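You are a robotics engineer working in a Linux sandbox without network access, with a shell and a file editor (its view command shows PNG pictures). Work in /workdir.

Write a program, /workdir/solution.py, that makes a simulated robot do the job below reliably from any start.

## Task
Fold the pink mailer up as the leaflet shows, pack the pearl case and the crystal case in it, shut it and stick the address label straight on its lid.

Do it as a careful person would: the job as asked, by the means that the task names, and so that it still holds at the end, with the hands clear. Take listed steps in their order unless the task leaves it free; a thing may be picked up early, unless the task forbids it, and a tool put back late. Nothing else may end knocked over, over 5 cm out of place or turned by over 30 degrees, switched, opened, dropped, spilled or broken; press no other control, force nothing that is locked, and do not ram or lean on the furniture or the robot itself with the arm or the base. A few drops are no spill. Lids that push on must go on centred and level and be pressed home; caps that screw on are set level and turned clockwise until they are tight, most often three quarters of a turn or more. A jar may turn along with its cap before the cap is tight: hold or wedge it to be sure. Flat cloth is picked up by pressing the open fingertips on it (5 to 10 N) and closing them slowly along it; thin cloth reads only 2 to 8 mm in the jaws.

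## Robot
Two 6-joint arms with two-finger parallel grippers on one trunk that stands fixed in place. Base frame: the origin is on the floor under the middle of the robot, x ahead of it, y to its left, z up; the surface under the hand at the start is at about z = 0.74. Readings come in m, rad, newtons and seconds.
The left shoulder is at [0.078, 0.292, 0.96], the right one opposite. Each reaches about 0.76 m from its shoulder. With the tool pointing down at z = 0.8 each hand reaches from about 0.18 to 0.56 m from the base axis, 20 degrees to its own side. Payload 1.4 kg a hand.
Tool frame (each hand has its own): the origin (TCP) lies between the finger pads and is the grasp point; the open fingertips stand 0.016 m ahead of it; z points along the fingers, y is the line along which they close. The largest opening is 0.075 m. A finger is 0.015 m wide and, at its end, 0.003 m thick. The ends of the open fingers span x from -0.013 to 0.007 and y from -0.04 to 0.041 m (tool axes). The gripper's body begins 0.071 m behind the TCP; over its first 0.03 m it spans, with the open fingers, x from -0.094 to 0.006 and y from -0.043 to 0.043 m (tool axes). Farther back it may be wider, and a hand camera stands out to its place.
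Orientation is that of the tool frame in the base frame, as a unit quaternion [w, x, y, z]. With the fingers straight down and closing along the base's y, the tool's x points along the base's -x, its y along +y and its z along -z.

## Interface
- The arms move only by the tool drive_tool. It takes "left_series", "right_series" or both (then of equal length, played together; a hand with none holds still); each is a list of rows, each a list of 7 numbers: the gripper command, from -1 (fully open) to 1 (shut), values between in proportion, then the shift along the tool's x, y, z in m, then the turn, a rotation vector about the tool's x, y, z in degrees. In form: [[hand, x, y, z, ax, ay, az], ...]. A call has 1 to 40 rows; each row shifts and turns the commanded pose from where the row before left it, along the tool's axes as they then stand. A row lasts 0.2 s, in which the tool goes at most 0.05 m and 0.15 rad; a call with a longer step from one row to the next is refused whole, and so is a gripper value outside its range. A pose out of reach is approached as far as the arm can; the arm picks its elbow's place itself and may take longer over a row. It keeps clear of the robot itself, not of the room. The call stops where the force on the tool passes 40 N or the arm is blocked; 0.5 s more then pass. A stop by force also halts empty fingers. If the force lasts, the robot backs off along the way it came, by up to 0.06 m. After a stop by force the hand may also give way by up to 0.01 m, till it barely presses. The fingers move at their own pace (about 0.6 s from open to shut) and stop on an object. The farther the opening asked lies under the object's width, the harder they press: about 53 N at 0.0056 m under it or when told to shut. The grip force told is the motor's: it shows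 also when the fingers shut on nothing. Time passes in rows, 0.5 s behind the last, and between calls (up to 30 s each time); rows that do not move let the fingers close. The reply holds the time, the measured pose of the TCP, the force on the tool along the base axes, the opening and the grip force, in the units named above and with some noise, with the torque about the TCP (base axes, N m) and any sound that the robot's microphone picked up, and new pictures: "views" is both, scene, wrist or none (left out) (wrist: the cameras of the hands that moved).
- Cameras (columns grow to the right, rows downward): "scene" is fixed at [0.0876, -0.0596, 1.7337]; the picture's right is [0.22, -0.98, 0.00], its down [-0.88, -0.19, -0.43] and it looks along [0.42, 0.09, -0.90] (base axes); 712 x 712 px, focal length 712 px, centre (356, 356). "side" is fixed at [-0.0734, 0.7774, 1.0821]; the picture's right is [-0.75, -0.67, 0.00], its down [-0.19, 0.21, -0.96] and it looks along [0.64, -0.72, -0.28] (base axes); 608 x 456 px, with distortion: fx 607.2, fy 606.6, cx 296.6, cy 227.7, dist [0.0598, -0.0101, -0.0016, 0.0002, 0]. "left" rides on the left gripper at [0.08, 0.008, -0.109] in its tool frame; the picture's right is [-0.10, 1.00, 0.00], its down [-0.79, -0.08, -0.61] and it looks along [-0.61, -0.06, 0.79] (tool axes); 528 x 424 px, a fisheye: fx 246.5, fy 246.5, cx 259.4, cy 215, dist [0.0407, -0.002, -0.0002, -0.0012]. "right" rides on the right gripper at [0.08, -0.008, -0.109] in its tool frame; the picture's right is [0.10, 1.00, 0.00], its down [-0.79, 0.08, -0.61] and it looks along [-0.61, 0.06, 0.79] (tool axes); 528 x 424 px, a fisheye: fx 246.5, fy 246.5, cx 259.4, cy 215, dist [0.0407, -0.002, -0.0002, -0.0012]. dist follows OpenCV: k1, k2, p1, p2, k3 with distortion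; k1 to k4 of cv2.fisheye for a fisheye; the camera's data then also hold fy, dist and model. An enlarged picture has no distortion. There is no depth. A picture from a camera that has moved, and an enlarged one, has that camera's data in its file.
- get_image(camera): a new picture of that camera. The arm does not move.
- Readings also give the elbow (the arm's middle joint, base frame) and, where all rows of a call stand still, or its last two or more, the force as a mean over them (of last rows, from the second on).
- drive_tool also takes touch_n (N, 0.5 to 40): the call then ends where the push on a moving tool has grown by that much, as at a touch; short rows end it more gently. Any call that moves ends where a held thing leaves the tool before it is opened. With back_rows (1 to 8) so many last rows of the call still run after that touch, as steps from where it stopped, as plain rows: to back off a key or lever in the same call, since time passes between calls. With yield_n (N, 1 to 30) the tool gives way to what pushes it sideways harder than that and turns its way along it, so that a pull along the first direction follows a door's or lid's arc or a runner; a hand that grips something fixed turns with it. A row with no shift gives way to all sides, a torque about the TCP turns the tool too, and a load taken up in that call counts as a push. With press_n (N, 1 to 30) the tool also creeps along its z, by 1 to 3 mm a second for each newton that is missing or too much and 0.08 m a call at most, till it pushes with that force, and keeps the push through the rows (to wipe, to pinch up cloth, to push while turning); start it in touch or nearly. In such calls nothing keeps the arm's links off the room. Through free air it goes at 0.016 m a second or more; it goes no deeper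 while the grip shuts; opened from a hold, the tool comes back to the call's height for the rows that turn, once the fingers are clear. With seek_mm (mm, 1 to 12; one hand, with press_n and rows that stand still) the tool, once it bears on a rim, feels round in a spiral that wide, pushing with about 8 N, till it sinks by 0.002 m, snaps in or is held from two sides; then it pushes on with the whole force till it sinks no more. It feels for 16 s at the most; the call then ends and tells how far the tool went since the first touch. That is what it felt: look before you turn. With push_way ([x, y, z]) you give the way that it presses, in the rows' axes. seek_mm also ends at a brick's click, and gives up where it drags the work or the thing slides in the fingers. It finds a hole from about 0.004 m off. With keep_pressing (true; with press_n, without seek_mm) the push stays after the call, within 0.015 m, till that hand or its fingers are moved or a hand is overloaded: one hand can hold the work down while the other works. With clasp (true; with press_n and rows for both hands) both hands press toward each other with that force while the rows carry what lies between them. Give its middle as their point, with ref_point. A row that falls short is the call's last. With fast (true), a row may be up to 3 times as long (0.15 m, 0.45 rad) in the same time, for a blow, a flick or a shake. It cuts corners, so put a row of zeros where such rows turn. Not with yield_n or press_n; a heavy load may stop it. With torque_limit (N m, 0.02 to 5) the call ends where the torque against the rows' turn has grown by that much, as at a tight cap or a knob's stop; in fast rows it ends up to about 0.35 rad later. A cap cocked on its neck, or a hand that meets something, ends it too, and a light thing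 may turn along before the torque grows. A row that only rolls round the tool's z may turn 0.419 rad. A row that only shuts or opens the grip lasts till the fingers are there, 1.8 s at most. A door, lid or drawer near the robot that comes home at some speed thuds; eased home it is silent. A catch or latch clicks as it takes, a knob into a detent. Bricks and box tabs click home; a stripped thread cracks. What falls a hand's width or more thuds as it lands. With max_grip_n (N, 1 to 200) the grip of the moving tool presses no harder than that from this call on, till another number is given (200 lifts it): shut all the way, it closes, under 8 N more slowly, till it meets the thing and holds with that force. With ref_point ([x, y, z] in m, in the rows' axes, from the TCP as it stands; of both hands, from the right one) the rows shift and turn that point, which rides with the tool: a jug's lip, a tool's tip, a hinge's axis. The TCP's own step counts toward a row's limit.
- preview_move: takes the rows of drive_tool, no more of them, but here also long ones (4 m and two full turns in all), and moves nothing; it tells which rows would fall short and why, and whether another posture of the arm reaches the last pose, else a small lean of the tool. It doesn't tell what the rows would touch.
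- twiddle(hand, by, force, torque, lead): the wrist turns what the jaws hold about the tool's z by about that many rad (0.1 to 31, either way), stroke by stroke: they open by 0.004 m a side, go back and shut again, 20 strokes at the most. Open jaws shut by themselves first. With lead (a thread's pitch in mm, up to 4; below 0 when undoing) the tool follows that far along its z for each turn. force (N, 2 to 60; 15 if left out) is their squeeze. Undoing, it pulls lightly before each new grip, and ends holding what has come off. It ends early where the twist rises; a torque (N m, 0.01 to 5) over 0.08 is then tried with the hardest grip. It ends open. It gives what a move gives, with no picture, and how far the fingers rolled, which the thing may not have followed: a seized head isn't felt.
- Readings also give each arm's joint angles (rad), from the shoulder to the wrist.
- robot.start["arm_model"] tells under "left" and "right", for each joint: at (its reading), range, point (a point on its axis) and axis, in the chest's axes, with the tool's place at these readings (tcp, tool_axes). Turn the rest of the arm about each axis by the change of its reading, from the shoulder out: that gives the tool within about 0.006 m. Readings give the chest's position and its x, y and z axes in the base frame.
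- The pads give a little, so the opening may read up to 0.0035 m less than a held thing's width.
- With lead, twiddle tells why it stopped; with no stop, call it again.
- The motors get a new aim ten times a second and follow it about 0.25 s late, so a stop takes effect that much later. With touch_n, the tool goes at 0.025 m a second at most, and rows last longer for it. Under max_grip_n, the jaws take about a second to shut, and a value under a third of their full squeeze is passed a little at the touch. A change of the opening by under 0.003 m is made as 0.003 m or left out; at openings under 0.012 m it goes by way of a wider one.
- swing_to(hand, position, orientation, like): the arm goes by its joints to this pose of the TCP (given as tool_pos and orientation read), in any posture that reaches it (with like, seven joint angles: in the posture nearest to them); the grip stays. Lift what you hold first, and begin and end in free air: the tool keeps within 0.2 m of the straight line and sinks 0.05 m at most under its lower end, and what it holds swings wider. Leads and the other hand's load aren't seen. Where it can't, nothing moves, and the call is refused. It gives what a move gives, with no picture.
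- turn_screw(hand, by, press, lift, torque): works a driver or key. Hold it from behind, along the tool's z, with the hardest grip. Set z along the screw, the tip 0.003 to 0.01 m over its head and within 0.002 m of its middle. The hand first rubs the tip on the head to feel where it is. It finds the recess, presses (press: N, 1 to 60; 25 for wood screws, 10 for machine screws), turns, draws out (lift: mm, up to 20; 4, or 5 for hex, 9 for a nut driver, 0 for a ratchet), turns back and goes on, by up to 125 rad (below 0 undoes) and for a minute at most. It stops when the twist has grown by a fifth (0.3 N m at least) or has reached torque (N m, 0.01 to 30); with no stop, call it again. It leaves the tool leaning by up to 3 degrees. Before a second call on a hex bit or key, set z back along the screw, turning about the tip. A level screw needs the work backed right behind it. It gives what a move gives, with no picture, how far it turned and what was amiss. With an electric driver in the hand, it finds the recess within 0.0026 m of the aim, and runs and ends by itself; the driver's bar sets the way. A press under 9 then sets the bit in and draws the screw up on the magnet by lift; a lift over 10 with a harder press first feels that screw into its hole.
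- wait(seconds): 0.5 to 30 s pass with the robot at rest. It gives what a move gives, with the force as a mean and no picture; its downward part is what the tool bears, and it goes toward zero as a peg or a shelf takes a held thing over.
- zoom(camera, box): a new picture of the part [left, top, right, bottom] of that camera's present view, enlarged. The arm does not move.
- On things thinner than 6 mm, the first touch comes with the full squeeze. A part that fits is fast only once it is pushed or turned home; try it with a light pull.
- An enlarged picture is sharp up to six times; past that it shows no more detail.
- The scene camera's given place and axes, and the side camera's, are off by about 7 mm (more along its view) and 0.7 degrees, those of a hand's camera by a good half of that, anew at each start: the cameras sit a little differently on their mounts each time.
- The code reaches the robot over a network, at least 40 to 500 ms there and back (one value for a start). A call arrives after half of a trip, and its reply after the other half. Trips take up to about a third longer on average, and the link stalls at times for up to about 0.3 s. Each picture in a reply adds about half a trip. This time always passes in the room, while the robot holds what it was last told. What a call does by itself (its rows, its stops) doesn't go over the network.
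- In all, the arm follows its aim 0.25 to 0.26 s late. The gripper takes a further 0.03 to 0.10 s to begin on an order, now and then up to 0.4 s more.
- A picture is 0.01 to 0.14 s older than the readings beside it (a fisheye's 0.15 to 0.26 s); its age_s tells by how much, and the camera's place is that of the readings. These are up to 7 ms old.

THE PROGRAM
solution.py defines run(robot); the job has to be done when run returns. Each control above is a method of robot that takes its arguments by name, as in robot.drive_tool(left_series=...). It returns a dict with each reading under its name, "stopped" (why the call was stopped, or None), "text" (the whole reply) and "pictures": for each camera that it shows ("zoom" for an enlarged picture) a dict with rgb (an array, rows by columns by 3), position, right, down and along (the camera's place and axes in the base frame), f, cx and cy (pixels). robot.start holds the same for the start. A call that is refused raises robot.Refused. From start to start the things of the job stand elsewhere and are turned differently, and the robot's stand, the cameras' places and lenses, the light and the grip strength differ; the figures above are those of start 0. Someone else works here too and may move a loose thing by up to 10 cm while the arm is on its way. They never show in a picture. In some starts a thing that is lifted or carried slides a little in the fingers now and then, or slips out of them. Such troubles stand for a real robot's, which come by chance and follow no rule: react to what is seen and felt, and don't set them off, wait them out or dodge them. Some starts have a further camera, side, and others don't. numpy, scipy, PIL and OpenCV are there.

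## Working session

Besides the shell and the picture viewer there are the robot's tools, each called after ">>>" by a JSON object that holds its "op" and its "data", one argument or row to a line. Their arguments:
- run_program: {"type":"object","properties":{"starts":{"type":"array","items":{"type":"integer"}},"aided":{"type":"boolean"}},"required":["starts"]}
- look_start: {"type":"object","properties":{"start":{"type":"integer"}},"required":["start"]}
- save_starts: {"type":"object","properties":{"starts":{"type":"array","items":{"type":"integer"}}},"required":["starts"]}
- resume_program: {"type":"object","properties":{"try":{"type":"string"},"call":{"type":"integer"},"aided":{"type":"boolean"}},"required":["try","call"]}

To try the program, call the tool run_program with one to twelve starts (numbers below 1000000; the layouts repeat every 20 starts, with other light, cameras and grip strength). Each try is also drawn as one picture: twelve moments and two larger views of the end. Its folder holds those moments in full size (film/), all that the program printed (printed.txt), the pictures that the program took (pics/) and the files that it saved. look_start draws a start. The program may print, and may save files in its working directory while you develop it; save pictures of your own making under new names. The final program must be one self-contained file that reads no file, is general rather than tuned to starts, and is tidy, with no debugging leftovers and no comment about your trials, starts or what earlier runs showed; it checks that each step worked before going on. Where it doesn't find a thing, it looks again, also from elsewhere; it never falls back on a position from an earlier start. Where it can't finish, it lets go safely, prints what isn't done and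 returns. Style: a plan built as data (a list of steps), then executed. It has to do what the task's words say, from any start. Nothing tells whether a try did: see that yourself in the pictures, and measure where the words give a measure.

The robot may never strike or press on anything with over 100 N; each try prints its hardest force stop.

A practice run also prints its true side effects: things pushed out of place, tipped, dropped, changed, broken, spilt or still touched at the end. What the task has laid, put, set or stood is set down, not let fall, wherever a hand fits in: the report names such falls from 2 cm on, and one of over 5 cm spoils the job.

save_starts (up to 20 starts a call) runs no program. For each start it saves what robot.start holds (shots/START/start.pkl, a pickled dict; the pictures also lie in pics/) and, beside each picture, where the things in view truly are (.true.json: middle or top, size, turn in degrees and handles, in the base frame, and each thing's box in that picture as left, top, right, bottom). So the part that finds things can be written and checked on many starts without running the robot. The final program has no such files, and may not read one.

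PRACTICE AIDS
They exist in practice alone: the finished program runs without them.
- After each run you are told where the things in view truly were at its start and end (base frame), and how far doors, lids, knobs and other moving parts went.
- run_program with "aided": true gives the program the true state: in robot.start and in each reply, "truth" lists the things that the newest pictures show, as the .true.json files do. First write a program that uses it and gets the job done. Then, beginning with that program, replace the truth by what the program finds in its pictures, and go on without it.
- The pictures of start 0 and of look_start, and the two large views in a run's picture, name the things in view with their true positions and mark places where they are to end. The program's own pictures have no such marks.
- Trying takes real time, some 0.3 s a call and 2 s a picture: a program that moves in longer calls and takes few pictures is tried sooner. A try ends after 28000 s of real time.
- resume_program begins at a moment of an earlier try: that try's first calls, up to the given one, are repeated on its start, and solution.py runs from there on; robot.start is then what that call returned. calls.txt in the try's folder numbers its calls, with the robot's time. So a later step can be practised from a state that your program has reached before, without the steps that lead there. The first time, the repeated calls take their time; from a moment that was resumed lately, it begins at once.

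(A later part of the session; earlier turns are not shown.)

>>> {"op": "resume_program", "data": {
  "try": "083_start31",
  "call": 472,
  "aided": true
}}

```text
start 31: the program ran to its end; ended at 1133 s after 64 calls; force stops 1, the hardest at 45 N; side effects: none; picture: runs/087_start31/film.png
truly, at the start (base frame, m): pink mailer middle [0.295, 0.009, 0.741], turned -109.0 degrees; pearl case middle [0.511, 0.131, 0.748], turned 86.0 degrees; pink mailer inside top [0.299, 0.008, 0.742], turned -109.0 degrees; crystal case middle [0.341, 0.292, 0.748], turned -116.0 degrees; address label middle [0.339, -0.295, 0.815], turned -78.0 degrees; pink mailer left outer wall middle [0.334, 0.122, 0.741], turned to -0.0 degrees (shut 90.0, open 0.0); pink mailer left wall top middle [0.344, 0.151, 0.741], turned to 0.0 degrees (shut 90.0, open 0.0); pink mailer left front ear middle [0.258, 0.14, 0.741], turned to -0.0 degrees (shut 90.0, open 0.0); pink mailer left inner wall middle [0.353, 0.179, 0.741], turned to 0.0 degrees (shut 90.0, open 0.0); pink mailer left back ear middle [0.405, 0.09, 0.741], turned to 0.0 degrees (shut 90.0, open 0.0); pink mailer front wall middle [0.22, 0.035, 0.741], turned to 0.0 degrees (shut 90.0, open 0.0); pink mailer right outer wall middle [0.257, -0.104, 0.741], turned to -0.0 degrees (shut 90.0, open 0.0); pink mailer right wall top middle [0.247, -0.132, 0.741], turned to 0.0 degrees (shut 90.0, open 0.0); pink mailer right front ear middle [0.185, -0.072, 0.741], turned to -0.0 degrees (shut 90.0, open 0.0); pink mailer back wall middle [0.371, -0.016, 0.741], turned to -0.0 degrees (shut 90.0, open 0.0); pink mailer right inner wall middle [0.238, -0.16, 0.741], turned to 0.0 degrees (shut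 90.0, open 0.0)
truly, at the end (base frame, m): pink mailer middle [0.352, -0.008, 0.741], turned -79.0 degrees; pearl case middle [0.503, 0.324, 0.748], turned -1.0 degrees; pink mailer inside top [0.356, -0.007, 0.742], turned -79.0 degrees; crystal case middle [0.327, 0.399, 0.748], turned -139.0 degrees; address label middle [0.339, -0.295, 0.815], turned -78.0 degrees; label feeder middle [0.381, -0.286, 0.777], turned -78.0 degrees; pink mailer left lid wing middle [0.384, 0.102, 0.848], turned to -0.0 degrees (shut 90.0, open 0.0); pink mailer right lid wing middle [0.422, -0.098, 0.848], turned to 0.2 degrees (shut 90.0, open 0.0); pink mailer right inner wall middle [0.385, -0.182, 0.752], turned to 21.3 degrees (shut 90.0, open 0.0); pink mailer left wall top middle [0.335, 0.08, 0.796], turned to 82.5 degrees (shut 90.0, open 0.0); pink mailer right wall top middle [0.38, -0.155, 0.742], turned to 0.2 degrees (shut 90.0, open 0.0); pink mailer left outer wall middle [0.335, 0.083, 0.769], turned to 89.5 degrees (shut 90.0, open 0.0); pink mailer left back ear middle [0.364, 0.086, 0.767], turned to 89.5 degrees (shut 90.0, open 0.0); pink mailer left inner wall middle [0.336, 0.077, 0.77], turned to 96.6 degrees (shut 90.0, open 0.0); pink mailer right outer wall middle [0.375, -0.125, 0.742], turned to 0.8 degrees (shut 90.0, open 0.0); pink mailer right front ear middle [0.338, -0.098, 0.768], turned to 97.7 degrees (shut 90.0, open 0.0)
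truly, parts that move: pink mailer left outer wall turns from 90 (shut) to 0 (open) degrees: -0 at the start, -0 to 90.5 on the way, 89.5 at the end; pink mailer left wall top turns from 90 (shut) to 0 (open) degrees: 0 at the start, 0 to 85.3 on the way, 82.5 at the end; pink mailer left front ear turns from 90 (shut) to 0 (open) degrees: -0 at the start, -0 to 96 on the way, 89.5 at the end; pink mailer left inner wall turns from 90 (shut) to 0 (open) degrees: 0 at the start, 0 to 105.7 on the way, 96.6 at the end; pink mailer left back ear turns from 90 (shut) to 0 (open) degrees: 0 at the start, 0 to 91.5 on the way, 89.5 at the end; pink mailer front wall turns from 90 (shut) to 0 (open) degrees: 0 at the start, 0 to 89.8 on the way, 87.8 at the end; pink mailer right outer wall turns from 90 (shut) to 0 (open) degrees: -0 at the start, -0 to 1 on the way, 0.8 at the end; pink mailer right wall top turns from 90 (shut) to 0 (open) degrees: 0 at the start, 0 to 0.3 on the way, 0.2 at the end
```

```bash
cd /workdir/dev; cut -d']' -f2- ../runs/087_start31/log.txt | sed "s/'//g; s/left //g" | cut -c1-135 | sed -n '2p;16,80p'
```

```text
   room [  0.326  -0.001 -83.551] -> [  0.39   0.   -90.  ] rating 3
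    . -79.0,3.8,50.2 e 2.5,3.8,3.8 r 0.5,-0.7,-0.4 F -1,-1,2 g44 box -1.2,2.7,1.0 0.7 o 90.5 t 25.5 i 51.6 sum 77.1 ears 95.9 91.5 f 86
    . -74.7,5.6,35.0 e 4.3,5.6,5.0 r 0.7,-1.4,0.2 F 0,-1,1 g34 box -1.2,2.7,1.0 0.7 o 90.5 t 61.2 i 62.7 sum 123.9 ears 95.9 91.5 f 86.
    . -78.3,4.8,30.3 e 3.3,4.8,3.2 r 0.9,-1.0,0.1 F 1,0,2 g23 box -0.2,1.7,1.0 0.7 o 87.8 t 77.0 i 73.5 sum 150.5 ears 89.5 89.4 f 86.3
    . -81.1,3.8,29.6 e 4.4,3.8,2.1 r 0.4,-1.1,0.0 F 1,-0,-1 g14 box -0.2,1.7,1.0 0.7 o 89.0 t 85.3 i 81.9 sum 167.2 ears 89.5 89.4 f 86
    . -81.8,4.1,29.0 e 6.7,4.1,3.0 r 0.6,-1.9,0.2 F -1,-3,4 g13 box -0.2,1.7,1.0 0.7 o 89.2 t 84.4 i 82.9 sum 167.3 ears 89.5 89.4 f 86
    . -82.7,4.8,29.2 e 5.8,4.8,3.2 r 0.8,-1.7,0.4 F -0,-1,3 g13 box -1.2,3.7,1.0 1.7 o 89.5 t 82.2 i 85.8 sum 168.0 ears 89.5 89.5 f 86
    . -80.5,3.5,29.9 e 1.4,3.5,0.9 r 0.3,-0.6,0.5 F -1,-0,0 g12 box -0.2,2.7,1.0 1.7 o 90.4 t 77.1 i 92.4 sum 169.5 ears 90.0 90.0 f 86
    . -80.6,2.2,27.6 e 1.2,2.2,-0.2 r 0.4,-0.3,0.5 F -2,-1,13 g12 box -0.2,2.7,1.0 1.7 o 90.4 t 77.0 i 92.6 sum 169.6 ears 90.0 90.0 f 
    . -81.6,0.5,21.7 e 0.3,0.5,-4.9 r 0.3,-0.4,0.7 F 0,2,14 g12 box -0.2,2.7,1.0 1.7 o 90.4 t 74.8 i 96.5 sum 171.3 ears 90.0 90.0 f 86
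    . -85.3,-18.7,7.3 e -3.5,-18.7,-18.2 r -4.6,-0.3,-0.0 F 1,2,4 g9 box -1.4,-4.3,1.0 5.7 o 89.8 t 74.5 i 105.7 sum 180.2 ears 89.5 89
    . -85.8,-20.3,3.0 e -3.9,-20.3,-21.5 r -4.7,-0.7,0.5 F 4,4,9 g9 box -1.4,-4.3,1.0 5.7 o 89.7 t 77.7 i 102.6 sum 180.3 ears 89.5 89.
    . -87.6,-4.6,23.9 e -5.7,-4.6,-5.1 r -1.4,1.2,1.0 F -2,-0,-4 g8 box -7.2,3.8,13.0 3.7 o 89.7 t 78.1 i 102.3 sum 180.4 ears 89.5 89.
    . -84.0,0.2,29.9 e -2.2,0.2,-1.1 r -0.2,0.4,0.2 F 0,-1,-2 g11 box -2.1,8.7,2.0 -1.3 o 89.6 t 77.7 i 101.4 sum 179.1 ears 89.5 89.5 
    . -83.6,-0.7,28.7 e -1.7,-0.7,-0.4 r -0.3,0.6,0.0 F -1,-1,2 g7 box -1.1,8.7,1.0 -0.3 o 90.2 t 78.1 i 102.3 sum 180.4 ears 89.7 89.7
    . -84.8,-1.2,26.7 e -2.9,-1.2,-1.1 r -0.2,0.4,-0.4 F -1,-2,15 g7 box -1.1,7.7,1.0 -0.3 o 90.2 t 78.0 i 102.3 sum 180.3 ears 89.7 89
    . -85.7,-2.8,23.7 e -3.8,-2.8,-3.0 r -0.4,0.9,-0.5 F -3,-5,26 g7 box -1.1,7.7,1.0 -1.3 o 90.4 t 78.3 i 102.0 sum 180.3 ears 89.8 89
    . -89.4,-6.7,18.7 e -7.6,-6.7,-6.7 r -1.2,1.7,-0.5 F -3,-5,31 g7 box -1.1,7.7,1.0 -1.3 o 90.4 t 80.7 i 99.7 sum 180.4 ears 90.0 90.
   !! [heard: click, click, stopped in row 2 (hand): the force on the tool passed its limit at 45 N (the readings are from after the st
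    . -84.9,2.7,26.1 e 0.0,0.0,0.0 r 0.0,0.0,0.0 F -2,-2,14 g7 box -0.0,10.7,2.0 -1.3 o 90.4 t 83.8 i 96.6 sum 180.4 ears 90.0 90.0 f 8
   TROUBLE a hand was stopped: stopped in row 2 (hand): the force on the tool passed its limit at 45 N (the readings are from after the
   look 373,-16,-74 d-16,-16,15 e-3,-1,-0.2 q0.76 b=89 lo=89 lt=112 li=74/97 rbe=77 ri=26/21
   room [  0.373  -0.016 -74.154] -> [  0.36   0.   -90.  ] rating 14
    . -271.6,20.8,190.4 e -0.9,-0.5,0.4 r -0.2,0.2,0.1 F 0,0,-0 g75 box -14.2,-19.2,1.0 -6.8 o 89.5 t 82.6 i 96.6 sum 179.2 ears 89.5 8
   look 348,-9,-81 d-12,-9,9 e-3,-1,0.2 q0.78 ri=27/21
    . -260.8,12.6,190.4 e -0.9,-0.7,0.4 r -0.2,0.2,0.1 F 0,0,-1 g75 box -0.6,2.7,2.0 0.8 o 89.5 t 82.6 i 96.6 sum 179.2 ears 89.5 89.5 
   look 349,-10,-80 d0,-1,1 e-2,-2,0.1 q0.76 b=90 rbe=66
    . -261.1,16.5,190.4 e -0.9,-0.7,0.4 r -0.2,0.2,0.1 F 0,2,-0 g75 box -0.9,3.7,1.0 0.9 o 89.5 t 82.6 i 96.6 sum 179.2 ears 89.5 89.5 
    . -261.1,16.5,190.4 e -0.9,-0.7,0.4 r -0.2,0.2,0.1 F -0,-0,0 g75 box -0.9,3.7,1.0 0.9 o 89.5 t 82.5 i 96.6 sum 179.1 ears 89.5 89.5
   look 350,-8,-79 d1,1,1 e-2,-0,-0.1 q0.87 b=90 lfe=90 lo=90 lt=90/82 li=90/97 rbe=95
 END OK
```

```bash
cd /workdir/dev; ls; wc -l [a-s]_*.py; cat bld
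```

```text
a_core.py
aims.pkl
ap
attic
b_rig.py
beam.pkl
bld
c_flat.py
clr.py
d_cal.py
dry
dryall
e_card.py
ed.py
exp1.py
f_see.py
fl.py
g_room.py
lg
lk.py
lk2.py
looks.py
m_moves.py
mont
n_cases.py
off.py
p_job.py
seg
sm
snap
snaps
t1.py
t10.py
t11.py
t12.py
t13.py
t14.py
t15.py
t16.py
t17.py
t18.py
t19.py
t2.py
t3.py
t4.py
t5.py
t6.py
t7.py
t8.py
t9.py
t_bm.py
t_fd.py
t_tr.py
t_v.py
x_cal2.py
x_exp.py
x_f1.py
x_flip.py
x_lk2.py
x_lk3.py
x_lk4.py
x_lock.py
x_truth.py
y_dev.py
   260 a_core.py
   189 b_rig.py
   123 c_flat.py
   129 d_cal.py
    66 e_card.py
   400 f_see.py
    75 g_room.py
   424 m_moves.py
   112 n_cases.py
   621 p_job.py
  2399 total
#!/usr/bin/env python3
"""bld [-r RUN STEP] [-s STOP] extra.py ... : build dev solution from parts ([a-x]_*.py) + extras; prints the resume call"""
import sys,glob,os,pickle,base64,zlib,py_compile,re
os.chdir('/workdir/dev'); a=sys.argv[1:]; res='None'; stop=99
while a and a[0] in('-r','-s'):
    if a[0]=='-r':
        run=glob.glob('/workdir/runs/'+a[1]+'*')[0]; raw=open(f'{run}/ck_{int(a[2]):02d}.pkl','rb').read(); res=repr(base64.b64encode(zlib.compress(raw)).decode())
        print('resume: try',os.path.basename(run),'call',pickle.loads(raw)[2]); a=a[3:]
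    else: stop=int(a[1]); a=a[2:]
parts=[f for f in sorted(glob.glob('[a-s]_*.py'))]
src=''.join(open(f).read() for f in parts+['y_dev.py']+a)+f'\nSTOP={stop}\nRESUME={res}\n'
compile(src,'solution.py','exec'); open('/workdir/solution.py','w').write(src); print('built',len(src))
```

```bash
cd /workdir/dev; cat a_core.py b_rig.py
```

```text
"""Fold the pink mailer, pack the two cases in it, shut it and label it."""
import re
from collections import namedtuple
from functools import cached_property
from itertools import chain, permutations, product

import cv2
import numpy as np
from scipy.ndimage import distance_transform_edt, map_coordinates
from scipy.optimize import least_squares
from scipy.spatial import ConvexHull, cKDTree
from scipy.spatial.transform import Rotation

HANDS = ('left', 'right')
OTHER = {'left': 'right', 'right': 'left'}
SIGN = {'left': 1, 'right': -1}             # each hand's side along the base's y
SIDE = {'left': -1, 'right': 1}             # and along the mailer's x
TABLE = 0.74
X, Y, UP = np.eye(3)
DOWN = np.diag([-1.0, 1.0, -1.0])
TIP = np.array([0.001, 0.0, 0.016])         # middle of the fingers' ends, tool frame
OPENING = 0.075
GIVE = (0.025, 0.021, 0.059, 0.122)         # sag of shoulder, elbow and wrist joints, rad per m of the hand's overhang
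SLUMP, PITCH = np.array([0.001, 0.0, -0.0022]), -0.014      # how far the shoulders lie and lean from where they are read
NEUTRAL = np.array([0.35, 0.3, 0.82])       # where the left arm's joint offsets leave its hand's place as read
SERVO = 1 / np.array([300, 300, 300, 16, 16, 10])                   # how far a joint's reading gives, rad per N m
FLEX = np.array([0.0017, 0.0017, 0.004, 0.0085, 0.0137, 0.0137])    # and how far it gives unread


class Trouble(Exception):
    """A step that could not be done."""


# ---------------------------------------------------------------- small geometry

def rot(vector):
    return cv2.Rodrigues(np.asarray(vector, float))[0]


def rotvec(matrix):
    return Rotation.from_matrix(matrix).as_rotvec()


def turn(axis, degrees):
    return rot(np.radians(degrees) * np.asarray(axis, float))


def unit(vector):
    vector = np.asarray(vector, float)
    return vector / (np.linalg.norm(vector, axis=-1, keepdims=True) + 1e-12)


def heading(degrees):
    return np.array([np.cos(np.radians(degrees)), np.sin(np.radians(degrees)), 0.0])


def wrap(degrees, period=360.0):
    return (degrees + period / 2) % period - period / 2


def stance(body, tilt=0.0, lean=0.0):
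    """Fingers down with the gripper's body toward `body`, then its back end tilted toward `lean`."""
    return turn(heading(lean + 90), tilt) @ turn(UP, body) @ DOWN


def placed(pose):
    """Origin and axes of things that lie on the table at (x, y, turn in degrees)."""
    pose = np.asarray(pose, float)
    c, s = np.cos(np.radians(pose[..., 2])), np.sin(np.radians(pose[..., 2]))
    axes = np.stack([c, -s, 0 * c, s, c, 0 * c, 0 * c, 0 * c, 0 * c + 1], -1).reshape(c.shape + (3, 3))
    return pose * [1, 1, 0] + TABLE * UP, axes


def in_room(pose, points):
    """Points of a thing's own frame in the base frame, for one pose of it or for many."""
    origin, axes = placed(pose)
    return origin[..., None, :] + np.asarray(points, float) @ np.swapaxes(axes, -1, -2)


def orthonormal(matrix):
    u, _, v = np.linalg.svd(matrix)
    return u @ v


# ---------------------------------------------------------------- arms

class Arm:
    """Closed-form kinematics of one arm, with the joint offsets found by calibration.

    A posture is (azimuth, upper arm's slope, forearm's slope, wrist's slope, side tilt, roll).
    """

    def __init__(self, model, chest):
        used = [0, 1, 3, 4, 5, 6]
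        points = np.array(model['point'])[used] + chest
        axes = unit(np.array(model['axis'])[used])
        tool = orthonormal(np.array(model['tool_axes']).T)
        tcp = np.array(model['tcp']) + chest
        self.foot = np.r_[points[0, :2], points[1, 2]]
        wrist = points[5] + axes[5] * ((points[4] - points[5]) @ axes[5])
        self.lengths = np.linalg.norm(np.diff([self.foot, *points[1:4], wrist], axis=0), axis=1)
        self.hand = tool.T @ (tcp + tool @ TIP - wrist)
        self.home = self.posture(tcp + tool @ TIP, tool)
        across = heading(np.degrees(self.home[0]) + 90)
        pitch = -np.sign(axes[1:4] @ across)
        slopes = np.diag([np.sign(axes[0, 2]), 0, 0, 0, 0, np.sign(axes[5] @ tool[:, 2])])
        slopes[1:4, 1:4] = np.tril(np.ones((3, 3))) * pitch
        tilted = turn(axes[4], 1.0) @ tool
        slopes[4, 4] = np.sign(self.posture(wrist + tilted @ self.hand, tilted)[4] - self.home[4])
        self.to_joints = np.linalg.inv(slopes)
        self.at = np.array(model['at'])[used]
        self.range = np.array(model['range'])[used]
        self.tune(np.zeros(6), np.zeros(2))
        self.shift = np.zeros(3)            # what is left of the error at the place where the hand now works
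        self.stated = self.mount = None     # the hand camera's place and axes in the tool frame: as given, as found

    def tune(self, offsets, lean):
        """Take the joints' readings to be off by so much, and the shoulder to lean so far about x and y."""
        neutral = self.posture(NEUTRAL * [1, np.sign(self.foot[1]), 1], DOWN)
        tips, axes = self.pose(neutral + np.outer([0, 1], offsets))
        read, true = tips - axes @ TIP
        self.offsets, self.lean, self.shoulder = offsets, rot([lean[0], lean[1] + PITCH, 0]), self.foot + SLUMP + read - true

    def chain(self, posture):
        """Shoulder, elbow, wrist joint, wrist centre, fingertip, and the tool's axes."""
        g = np.asarray(posture, float)
        c, s = np.cos(g)[..., None], np.sin(g)[..., None]
        out = np.concatenate([c[..., 0, :], s[..., 0, :], 0 * c[..., 0, :]], -1)
        across = np.cross(UP, out)
        points = [self.foot + self.lengths[0] * out]
        for i in (1, 2, 3):
            along = c[..., i, :] * out + s[..., i, :] * UP
            points.append(points[-1] + self.lengths[i] * along)
        z = c[..., 4, :] * along + s[..., 4, :] * across
        x0 = s[..., 3, :] * out - c[..., 3, :] * UP
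        x = c[..., 5, :] * x0 + s[..., 5, :] * np.cross(z, x0)
        axes = np.stack([x, np.cross(z, x), z], -1)
        return points + [points[-1] + axes @ self.hand], axes

    def pose(self, posture):
        points, axes = self.chain(posture)
        return points[-1], axes

    def posture(self, tip, axes):
        """The posture for a fingertip pose; NaN where the arm is too short."""
        wrist = tip - axes @ self.hand - self.foot
        out = unit(wrist * [1, 1, 0])
        z = axes[..., 2]
        slope = np.arctan2(z[..., 2], (z * out).sum(-1))
        tilt = np.arcsin(np.clip((z * np.cross(UP, out)).sum(-1), -1, 1))
        x0 = np.sin(slope)[..., None] * out - np.cos(slope)[..., None] * UP
        roll = np.arctan2((axes[..., 0] * np.cross(z, x0)).sum(-1), (axes[..., 0] * x0).sum(-1))
        r0, upper, fore, link = self.lengths
        r = (wrist * out).sum(-1) - r0 - link * np.cos(slope)
        h = wrist[..., 2] - link * np.sin(slope)
        d = np.hypot(r, h)
        with np.errstate(invalid='ignore'):
            first = np.arctan2(h, r) + np.arccos((upper ** 2 + d ** 2 - fore ** 2) / (2 * upper * d))
            second = np.arctan2(h, r) - np.arccos((fore ** 2 + d ** 2 - upper ** 2) / (2 * fore * d))
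        return np.stack([np.arctan2(out[..., 1], out[..., 0]), first, second, slope, tilt, roll], -1)

    def margin(self, posture):
        """How far (rad) the joints are from their ends and the elbow from straight; negative if out of reach."""
        joints = self.at + (posture - self.home) @ self.to_joints.T
        room = np.minimum(joints - self.range[:, 0], self.range[:, 1] - joints)
        bend = posture[..., 1] - posture[..., 2] - 0.25
        return np.nan_to_num(np.minimum(room.min(-1), bend), nan=-1.0)

    def error(self, posture):
        """How far the true posture is from the one read: the offsets, and the sag under the hand's weight."""
        points, axes = self.chain(posture)
        centre = points[-1] + axes @ [-0.01, 0, -0.11]
        out = unit((points[0] - self.foot) * [1, 1, 0])
        pitch = np.cumsum([-give * ((centre - points[i]) * out).sum(-1) for i, give in enumerate(GIVE[:3])], 0)
        side = GIVE[3] * np.cross(centre - points[3], -UP) * np.cross(unit(points[3] - points[2]), np.cross(UP, out))
        return self.offsets + np.stack([0 * pitch[0], *pitch, side.sum(-1), 0 * pitch[0]], -1)

    def pose_at(self, posture):
        """The true fingertip pose when this posture is read."""
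        tip, axes = self.pose(posture + self.error(posture))
        return self.shoulder + self.shift + (tip - self.foot) @ self.lean.T, self.lean @ axes

    def read_at(self, tip, axes):
        """The posture that is read at this true fingertip pose."""
        posture = self.posture(self.foot + (tip - self.shift - self.shoulder) @ self.lean, self.lean.T @ axes)
        return posture - self.error(posture - self.error(posture))

    def give(self, posture, push, softness):
        """How far the posture gives when the fingertip pushes with this force and torque."""
        (tip, axes), (tips, turned) = self.pose(posture), self.pose(posture + 1e-5 * np.eye(6))
        slopes = np.c_[tips - tip, rotvec(turned @ axes.T)] / 1e-5
        to_posture = np.linalg.inv(self.to_joints)
        return to_posture @ (softness * (to_posture.T @ slopes @ push))

    def arc(self, begin, end, step=0.09):
        """Fingertip poses on the way between two poses when all joints turn evenly."""
        begin, end = self.read_at(*begin), self.read_at(*end)
        count = int(np.nan_to_num(np.abs(end - begin).max()) / step) + 1
        return self.pose_at(begin + np.linspace(0, 1, count + 1)[1:, None] * (end - begin))


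# ---------------------------------------------------------------- cameras

CELL = 0.005
GRID = np.stack(np.broadcast_arrays(np.arange(-0.1, 0.95, CELL)[:, None], np.arange(-0.75, 0.75, CELL), TABLE), -1)


class View:
    """A picture with its camera's pose and lens."""

    def __init__(self, picture):
        self.rgb = picture['rgb']
        self.size = np.array(self.rgb.shape[1::-1])
        self.position = np.array(picture['position'], float)
        self.axes = orthonormal(np.array([picture['right'], picture['down'], picture['along']], float).T)
        self.focal = np.array([picture['f'], picture.get('fy', picture['f'])], float)
        self.centre = np.array([picture['cx'], picture['cy']], float)
        self.model = picture.get('model')
        self.dist = picture.get('dist')
        self.doubt = 0.002 if self.model == 'fisheye' else 0.0005     # how far the camera may be from its place, m

    @cached_property
    def colours(self):
        return Colours(self.rgb)

    def scale(self, points):
        """Pixels per m at these points."""
        return self.focal[0] / np.linalg.norm(points.mean(0) - self.position)

    def lens(self, local):
        """Pixels of points that are given in the camera's frame."""
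        if self.model == 'fisheye':
            radius = np.hypot(local[..., 0], local[..., 1])
            angle = np.arctan2(radius, local[..., 2])
            bent = angle * (1 + sum(k * angle ** (2 * i + 2) for i, k in enumerate(self.dist)))
            flat = local[..., :2] * (bent / np.maximum(radius, 1e-9))[..., None]
        else:
            flat = local[..., :2] / np.maximum(local[..., 2:], 1e-3)
            if self.model:
                k1, k2, p1, p2, k3 = self.dist
                a, b = flat[..., 0], flat[..., 1]
                r2 = np.minimum(a * a + b * b, 1.5)
                gain = 1 + k1 * r2 + k2 * r2 ** 2 + k3 * r2 ** 3
                flat = np.stack([a * gain + 2 * p1 * a * b + p2 * (r2 + 2 * a * a),
                                 b * gain + p1 * (r2 + 2 * b * b) + 2 * p2 * a * b], -1)
        return flat * self.focal + self.centre

    def project(self, points):
        return self.lens((np.asarray(points) - self.position) @ self.axes)

    def sample(self, image, pixels):
        flat = np.clip(pixels - 0.5, -9, 9999).astype(np.float32)
        return cv2.remap(image, flat[..., 0], flat[..., 1], cv2.INTER_LINEAR, borderValue=0)

    def inside(self, pixels, border=4):
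        return ((pixels > border) & (pixels < self.size - border)).all(-1)

    def from_above(self, image, height=0.0):
        """An image of this view laid on the map's grid, this high over the table."""
        return self.sample(image, self.project(GRID + height * UP))


# ---------------------------------------------------------------- moving the arms

Aim = namedtuple('Aim', 'tip axes gap push rows', defaults=(None, None, None, None, 1))
FREE = np.zeros(6)


def push(force, lever=(0, 0, 0)):
    """Force and torque at the fingertips' middle for a force that acts this far from it."""
    return np.r_[force, np.cross(lever, force)]


def completed(aim, before):
    """The aim with all that it leaves open taken from the aim before it."""
    return Aim(*(old if new is None else new for old, new in zip(before, aim)))


class Rig:
    """Moves the fingertips through true poses, keeps track of the commands and takes the pictures."""

    def __init__(self, robot):
        self.robot = robot
        self.reading, self.clicks = {}, 0
        self.note(robot.start)
        chest = np.array([0.0, 0.0, robot.start['chest position'][2]])
        self.arms = {h: Arm(robot.start['arm_model'][h], chest) for h in HANDS}
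        self.lenses = {name: View(picture) for name, picture in robot.start['pictures'].items()}
        self.fixed = {}     # a fixed camera's true place, and the turn that its given axes are off by
        self.aim, self.command, self.trim, self.adrift = {}, {}, {}, set()
        self.barred = {h: [] for h in HANDS}    # aims that the arms could not get to
        for h, arm in self.arms.items():
            view, (tip, axes) = self.lenses[h], self.read(h)
            arm.stated = arm.mount = (axes.T @ (view.position - tip), axes.T @ view.axes)
            self.restart(h, self.gap(h))

    def note(self, reply):
        self.reading.update({k: v for k, v in reply.items() if k != 'pictures'})
        self.clicks += sum(line.count('click') for line in reply.get('text', '').splitlines() if line.startswith('heard'))
        return reply

    def call(self, control, **arguments):
        try:
            return self.note(getattr(self.robot, control)(**arguments))
        except self.robot.Refused as refusal:
            for hand in HANDS:
                self.restart(hand, self.aim[hand].gap)
            raise Trouble(f'{control} was refused: {refusal}') from None

    def restart(self, hand, gap):
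        """Take the hand's present pose as its aim, as the robot does after a stop."""
        self.command[hand], self.trim[hand] = self.read(hand), np.zeros(6)
        self.aim[hand] = Aim(*self.where(hand), gap, FREE)
        self.adrift.add(hand)

    def read(self, hand):
        w, x, y, z = self.reading[hand + '_orientation']
        axes = Rotation.from_quat([x, y, z, w]).as_matrix()
        return np.array(self.reading[hand + '_tool_pos']) + axes @ TIP, axes

    def posture(self, hand):
        return self.arms[hand].posture(*self.read(hand))

    def where(self, hand):
        return self.arms[hand].pose_at(self.posture(hand))

    def gap(self, hand):
        return self.reading[hand + '_finger_gap']

    def force(self, hand):
        return np.array(self.reading[hand + '_ft_force'])

    def sweep(self, frames, step, swing):
        """One aim a row for each hand that the frames name."""
        now = {h: self.aim[h] for h in HANDS if any(h in frame for frame in frames)}
        tracks = {h: [] for h in now}
        for frame in frames:
            goals = {h: completed(frame.get(h, Aim()), now[h]) for h in now}
            legs = {h: (goal.tip - now[h].tip, rotvec(goal.axes @ now[h].axes.T), goal.push - now[h].push)
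                    for h, goal in goals.items()}
            needs = [np.linalg.norm(part) / most - 1e-6 for leg in legs.values() for part, most in zip(leg, (step, swing, 6))]
            count = int(np.ceil(max(needs + [goal.rows for goal in goals.values()])))
            for h, (shift, spin, rise) in legs.items():
                tracks[h] += [Aim(now[h].tip + shift * t, rot(spin * t) @ now[h].axes, goals[h].gap, now[h].push + rise * t)
                              for t in np.arange(1, count + 1) / count]
            now = goals
        return tracks

    def play(self, ways, step=0.03, swing=0.11, rest=0, carrying=False, **options):
        """Lead each hand through its list of aims, all in step. Returns why they stopped early, if they did."""
        frames = [{h: way[i] for h, way in ways.items() if i < len(way)} for i in range(max(map(len, ways.values())))]
        tracks = self.sweep(frames + [{}] * rest, step, swing)
        for h, track in tracks.items():
            postures = self.arms[h].read_at(np.array([t.tip for t in track]), np.array([t.axes for t in track]))
            margins = self.arms[h].margin(postures)
            if margins.min() < min(0.004, self.arms[h].margin(self.posture(h)) - 0.01):
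                self.bar(h, track[margins.argmin()])
        while any(tracks.values()):
            before = dict(self.aim)
            series = {h + '_series': self.rows(h, track[:40]) for h, track in tracks.items()}
            reply = self.call('drive_tool', **series, **options)
            stop, short = reply['stopped'], dict(re.findall(r'(left|right) hand out of reach.*?rows? (\d+)', reply['text']))
            for h in HANDS if stop else short:
                self.restart(h, self.aim[h].gap)
            for h in short.keys() & tracks.keys():
                self.bar(h, tracks[h][int(short[h]) - 1])
            if not stop:
                tracks = {h: track[40:] for h, track in tracks.items()}
                continue
            row = re.search(r'stopped in row (\d+)', reply['text'])
            if carrying or not row or 'held thing left' not in reply['text']:
                return stop
            ahead = {h: [before[h]] + tracks.get(h, [before[h]] * max(map(len, tracks.values()))) for h in HANDS}
            tracks = self.sweep([dict(zip(HANDS, pair)) for pair in zip(*ahead.values())][int(row[1]) - 1:], 0.04, 0.12)
        return None

    def bar(self, hand, aim):
        self.barred[hand].append(aim)
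        raise Trouble(f'a pose lies out of the {hand} arm\'s reach')

    def settle(self, hand):
        """Make up for what the joints' friction leaves of the last move."""
        for _ in range(3):
            if np.linalg.norm(self.where(hand)[0] - self.aim[hand].tip) > 0.0006:
                lag = self.arms[hand].read_at(*self.aim[hand][:2]) - self.posture(hand)
                self.trim[hand] = np.clip(self.trim[hand] + lag, -0.04, 0.04)
                self.play({hand: [Aim()]}, rest=2)

    def correct(self, hand, error):
        """Take it that the hand is this far from where it was thought to be."""
        self.arms[hand].shift = self.arms[hand].shift + error
        self.aim[hand] = self.aim[hand]._replace(tip=self.aim[hand].tip + error)

    def travel(self, ways, **options):
        """Swing hands through free air along their lists of aims."""
        self.trim.update({h: np.zeros(6) for h in ways})
        stop = self.play(ways, step=0.04, swing=0.12, **options)
        if stop:
            raise Trouble(f'a hand was held up on its way: {stop}')
        for h in self.adrift & set(ways):
            self.anchor(h)

    def direct(self, hand, goal):
        """The aims that lead to a goal with all joints turning evenly."""
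        return [Aim(*pose, goal.gap, FREE) for pose in zip(*self.arms[hand].arc(self.aim[hand][:2], goal[:2]))]

    def anchor(self, hand):
        """Give the hand its present command anew as an absolute pose, since a stop leaves it unknown."""
        tip, axes = self.command[hand]
        x, y, z, w = Rotation.from_matrix(axes).as_quat().tolist()
        self.call('swing_to', hand=hand, position=(tip - axes @ TIP).tolist(), orientation=[w, x, y, z],
                  like=list(self.reading[hand + '_joint angles']))
        self.adrift.discard(hand)

    def rows(self, hand, track):
        arm, rows = self.arms[hand], []
        for aim in track:
            posture = arm.read_at(aim.tip, aim.axes)
            tip, axes = arm.pose(posture + self.trim[hand] + arm.give(posture, aim.push, SERVO + FLEX))
            old_tip, old_axes = self.command[hand]
            shift = old_axes.T @ (tip - axes @ TIP - old_tip + old_axes @ TIP)
            grip = np.clip(1 - 2 * aim.gap / OPENING, -1, 1)
            rows.append([float(v) for v in (grip, *shift, *np.degrees(rotvec(old_axes.T @ axes)))])
            self.command[hand], self.aim[hand] = (tip, axes), aim
        return rows

    def camera(self, name):
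        """A camera's true place, its true axes and the axes that the robot gives for it."""
        if name in HANDS:
            arm, (tip, axes) = self.arms[name], self.where(name)
            return tip + axes @ arm.mount[0], axes @ arm.mount[1], self.read(name)[1] @ arm.stated[1]
        lens = self.lenses[name]
        position, error = self.fixed.get(name, (lens.position, np.eye(3)))
        return position, error @ lens.axes, lens.axes

    def see(self, name, points=None, border=10):
        """A new view of a camera, put where the camera truly is; with points, enlarged round them. None if they are out of it."""
        if points is None:
            picture = self.call('get_image', camera=name)['pictures'][name]
        else:
            lens, (position, axes, _) = self.lenses[name], self.camera(name)
            pixels = lens.lens((np.reshape(points, (-1, 3)) - position) @ axes)
            low, high = np.maximum(pixels.min(0) - border, 0), np.minimum(pixels.max(0) + border, lens.size)
            if (high - low).min() < border:
                return None
            picture = self.call('zoom', camera=name, box=[int(v) for v in (*low, *high)])['pictures']['zoom']
        view, (position, axes, given) = View(picture), self.camera(name)
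        view.position, view.axes = position, axes @ given.T @ view.axes
        return view
```

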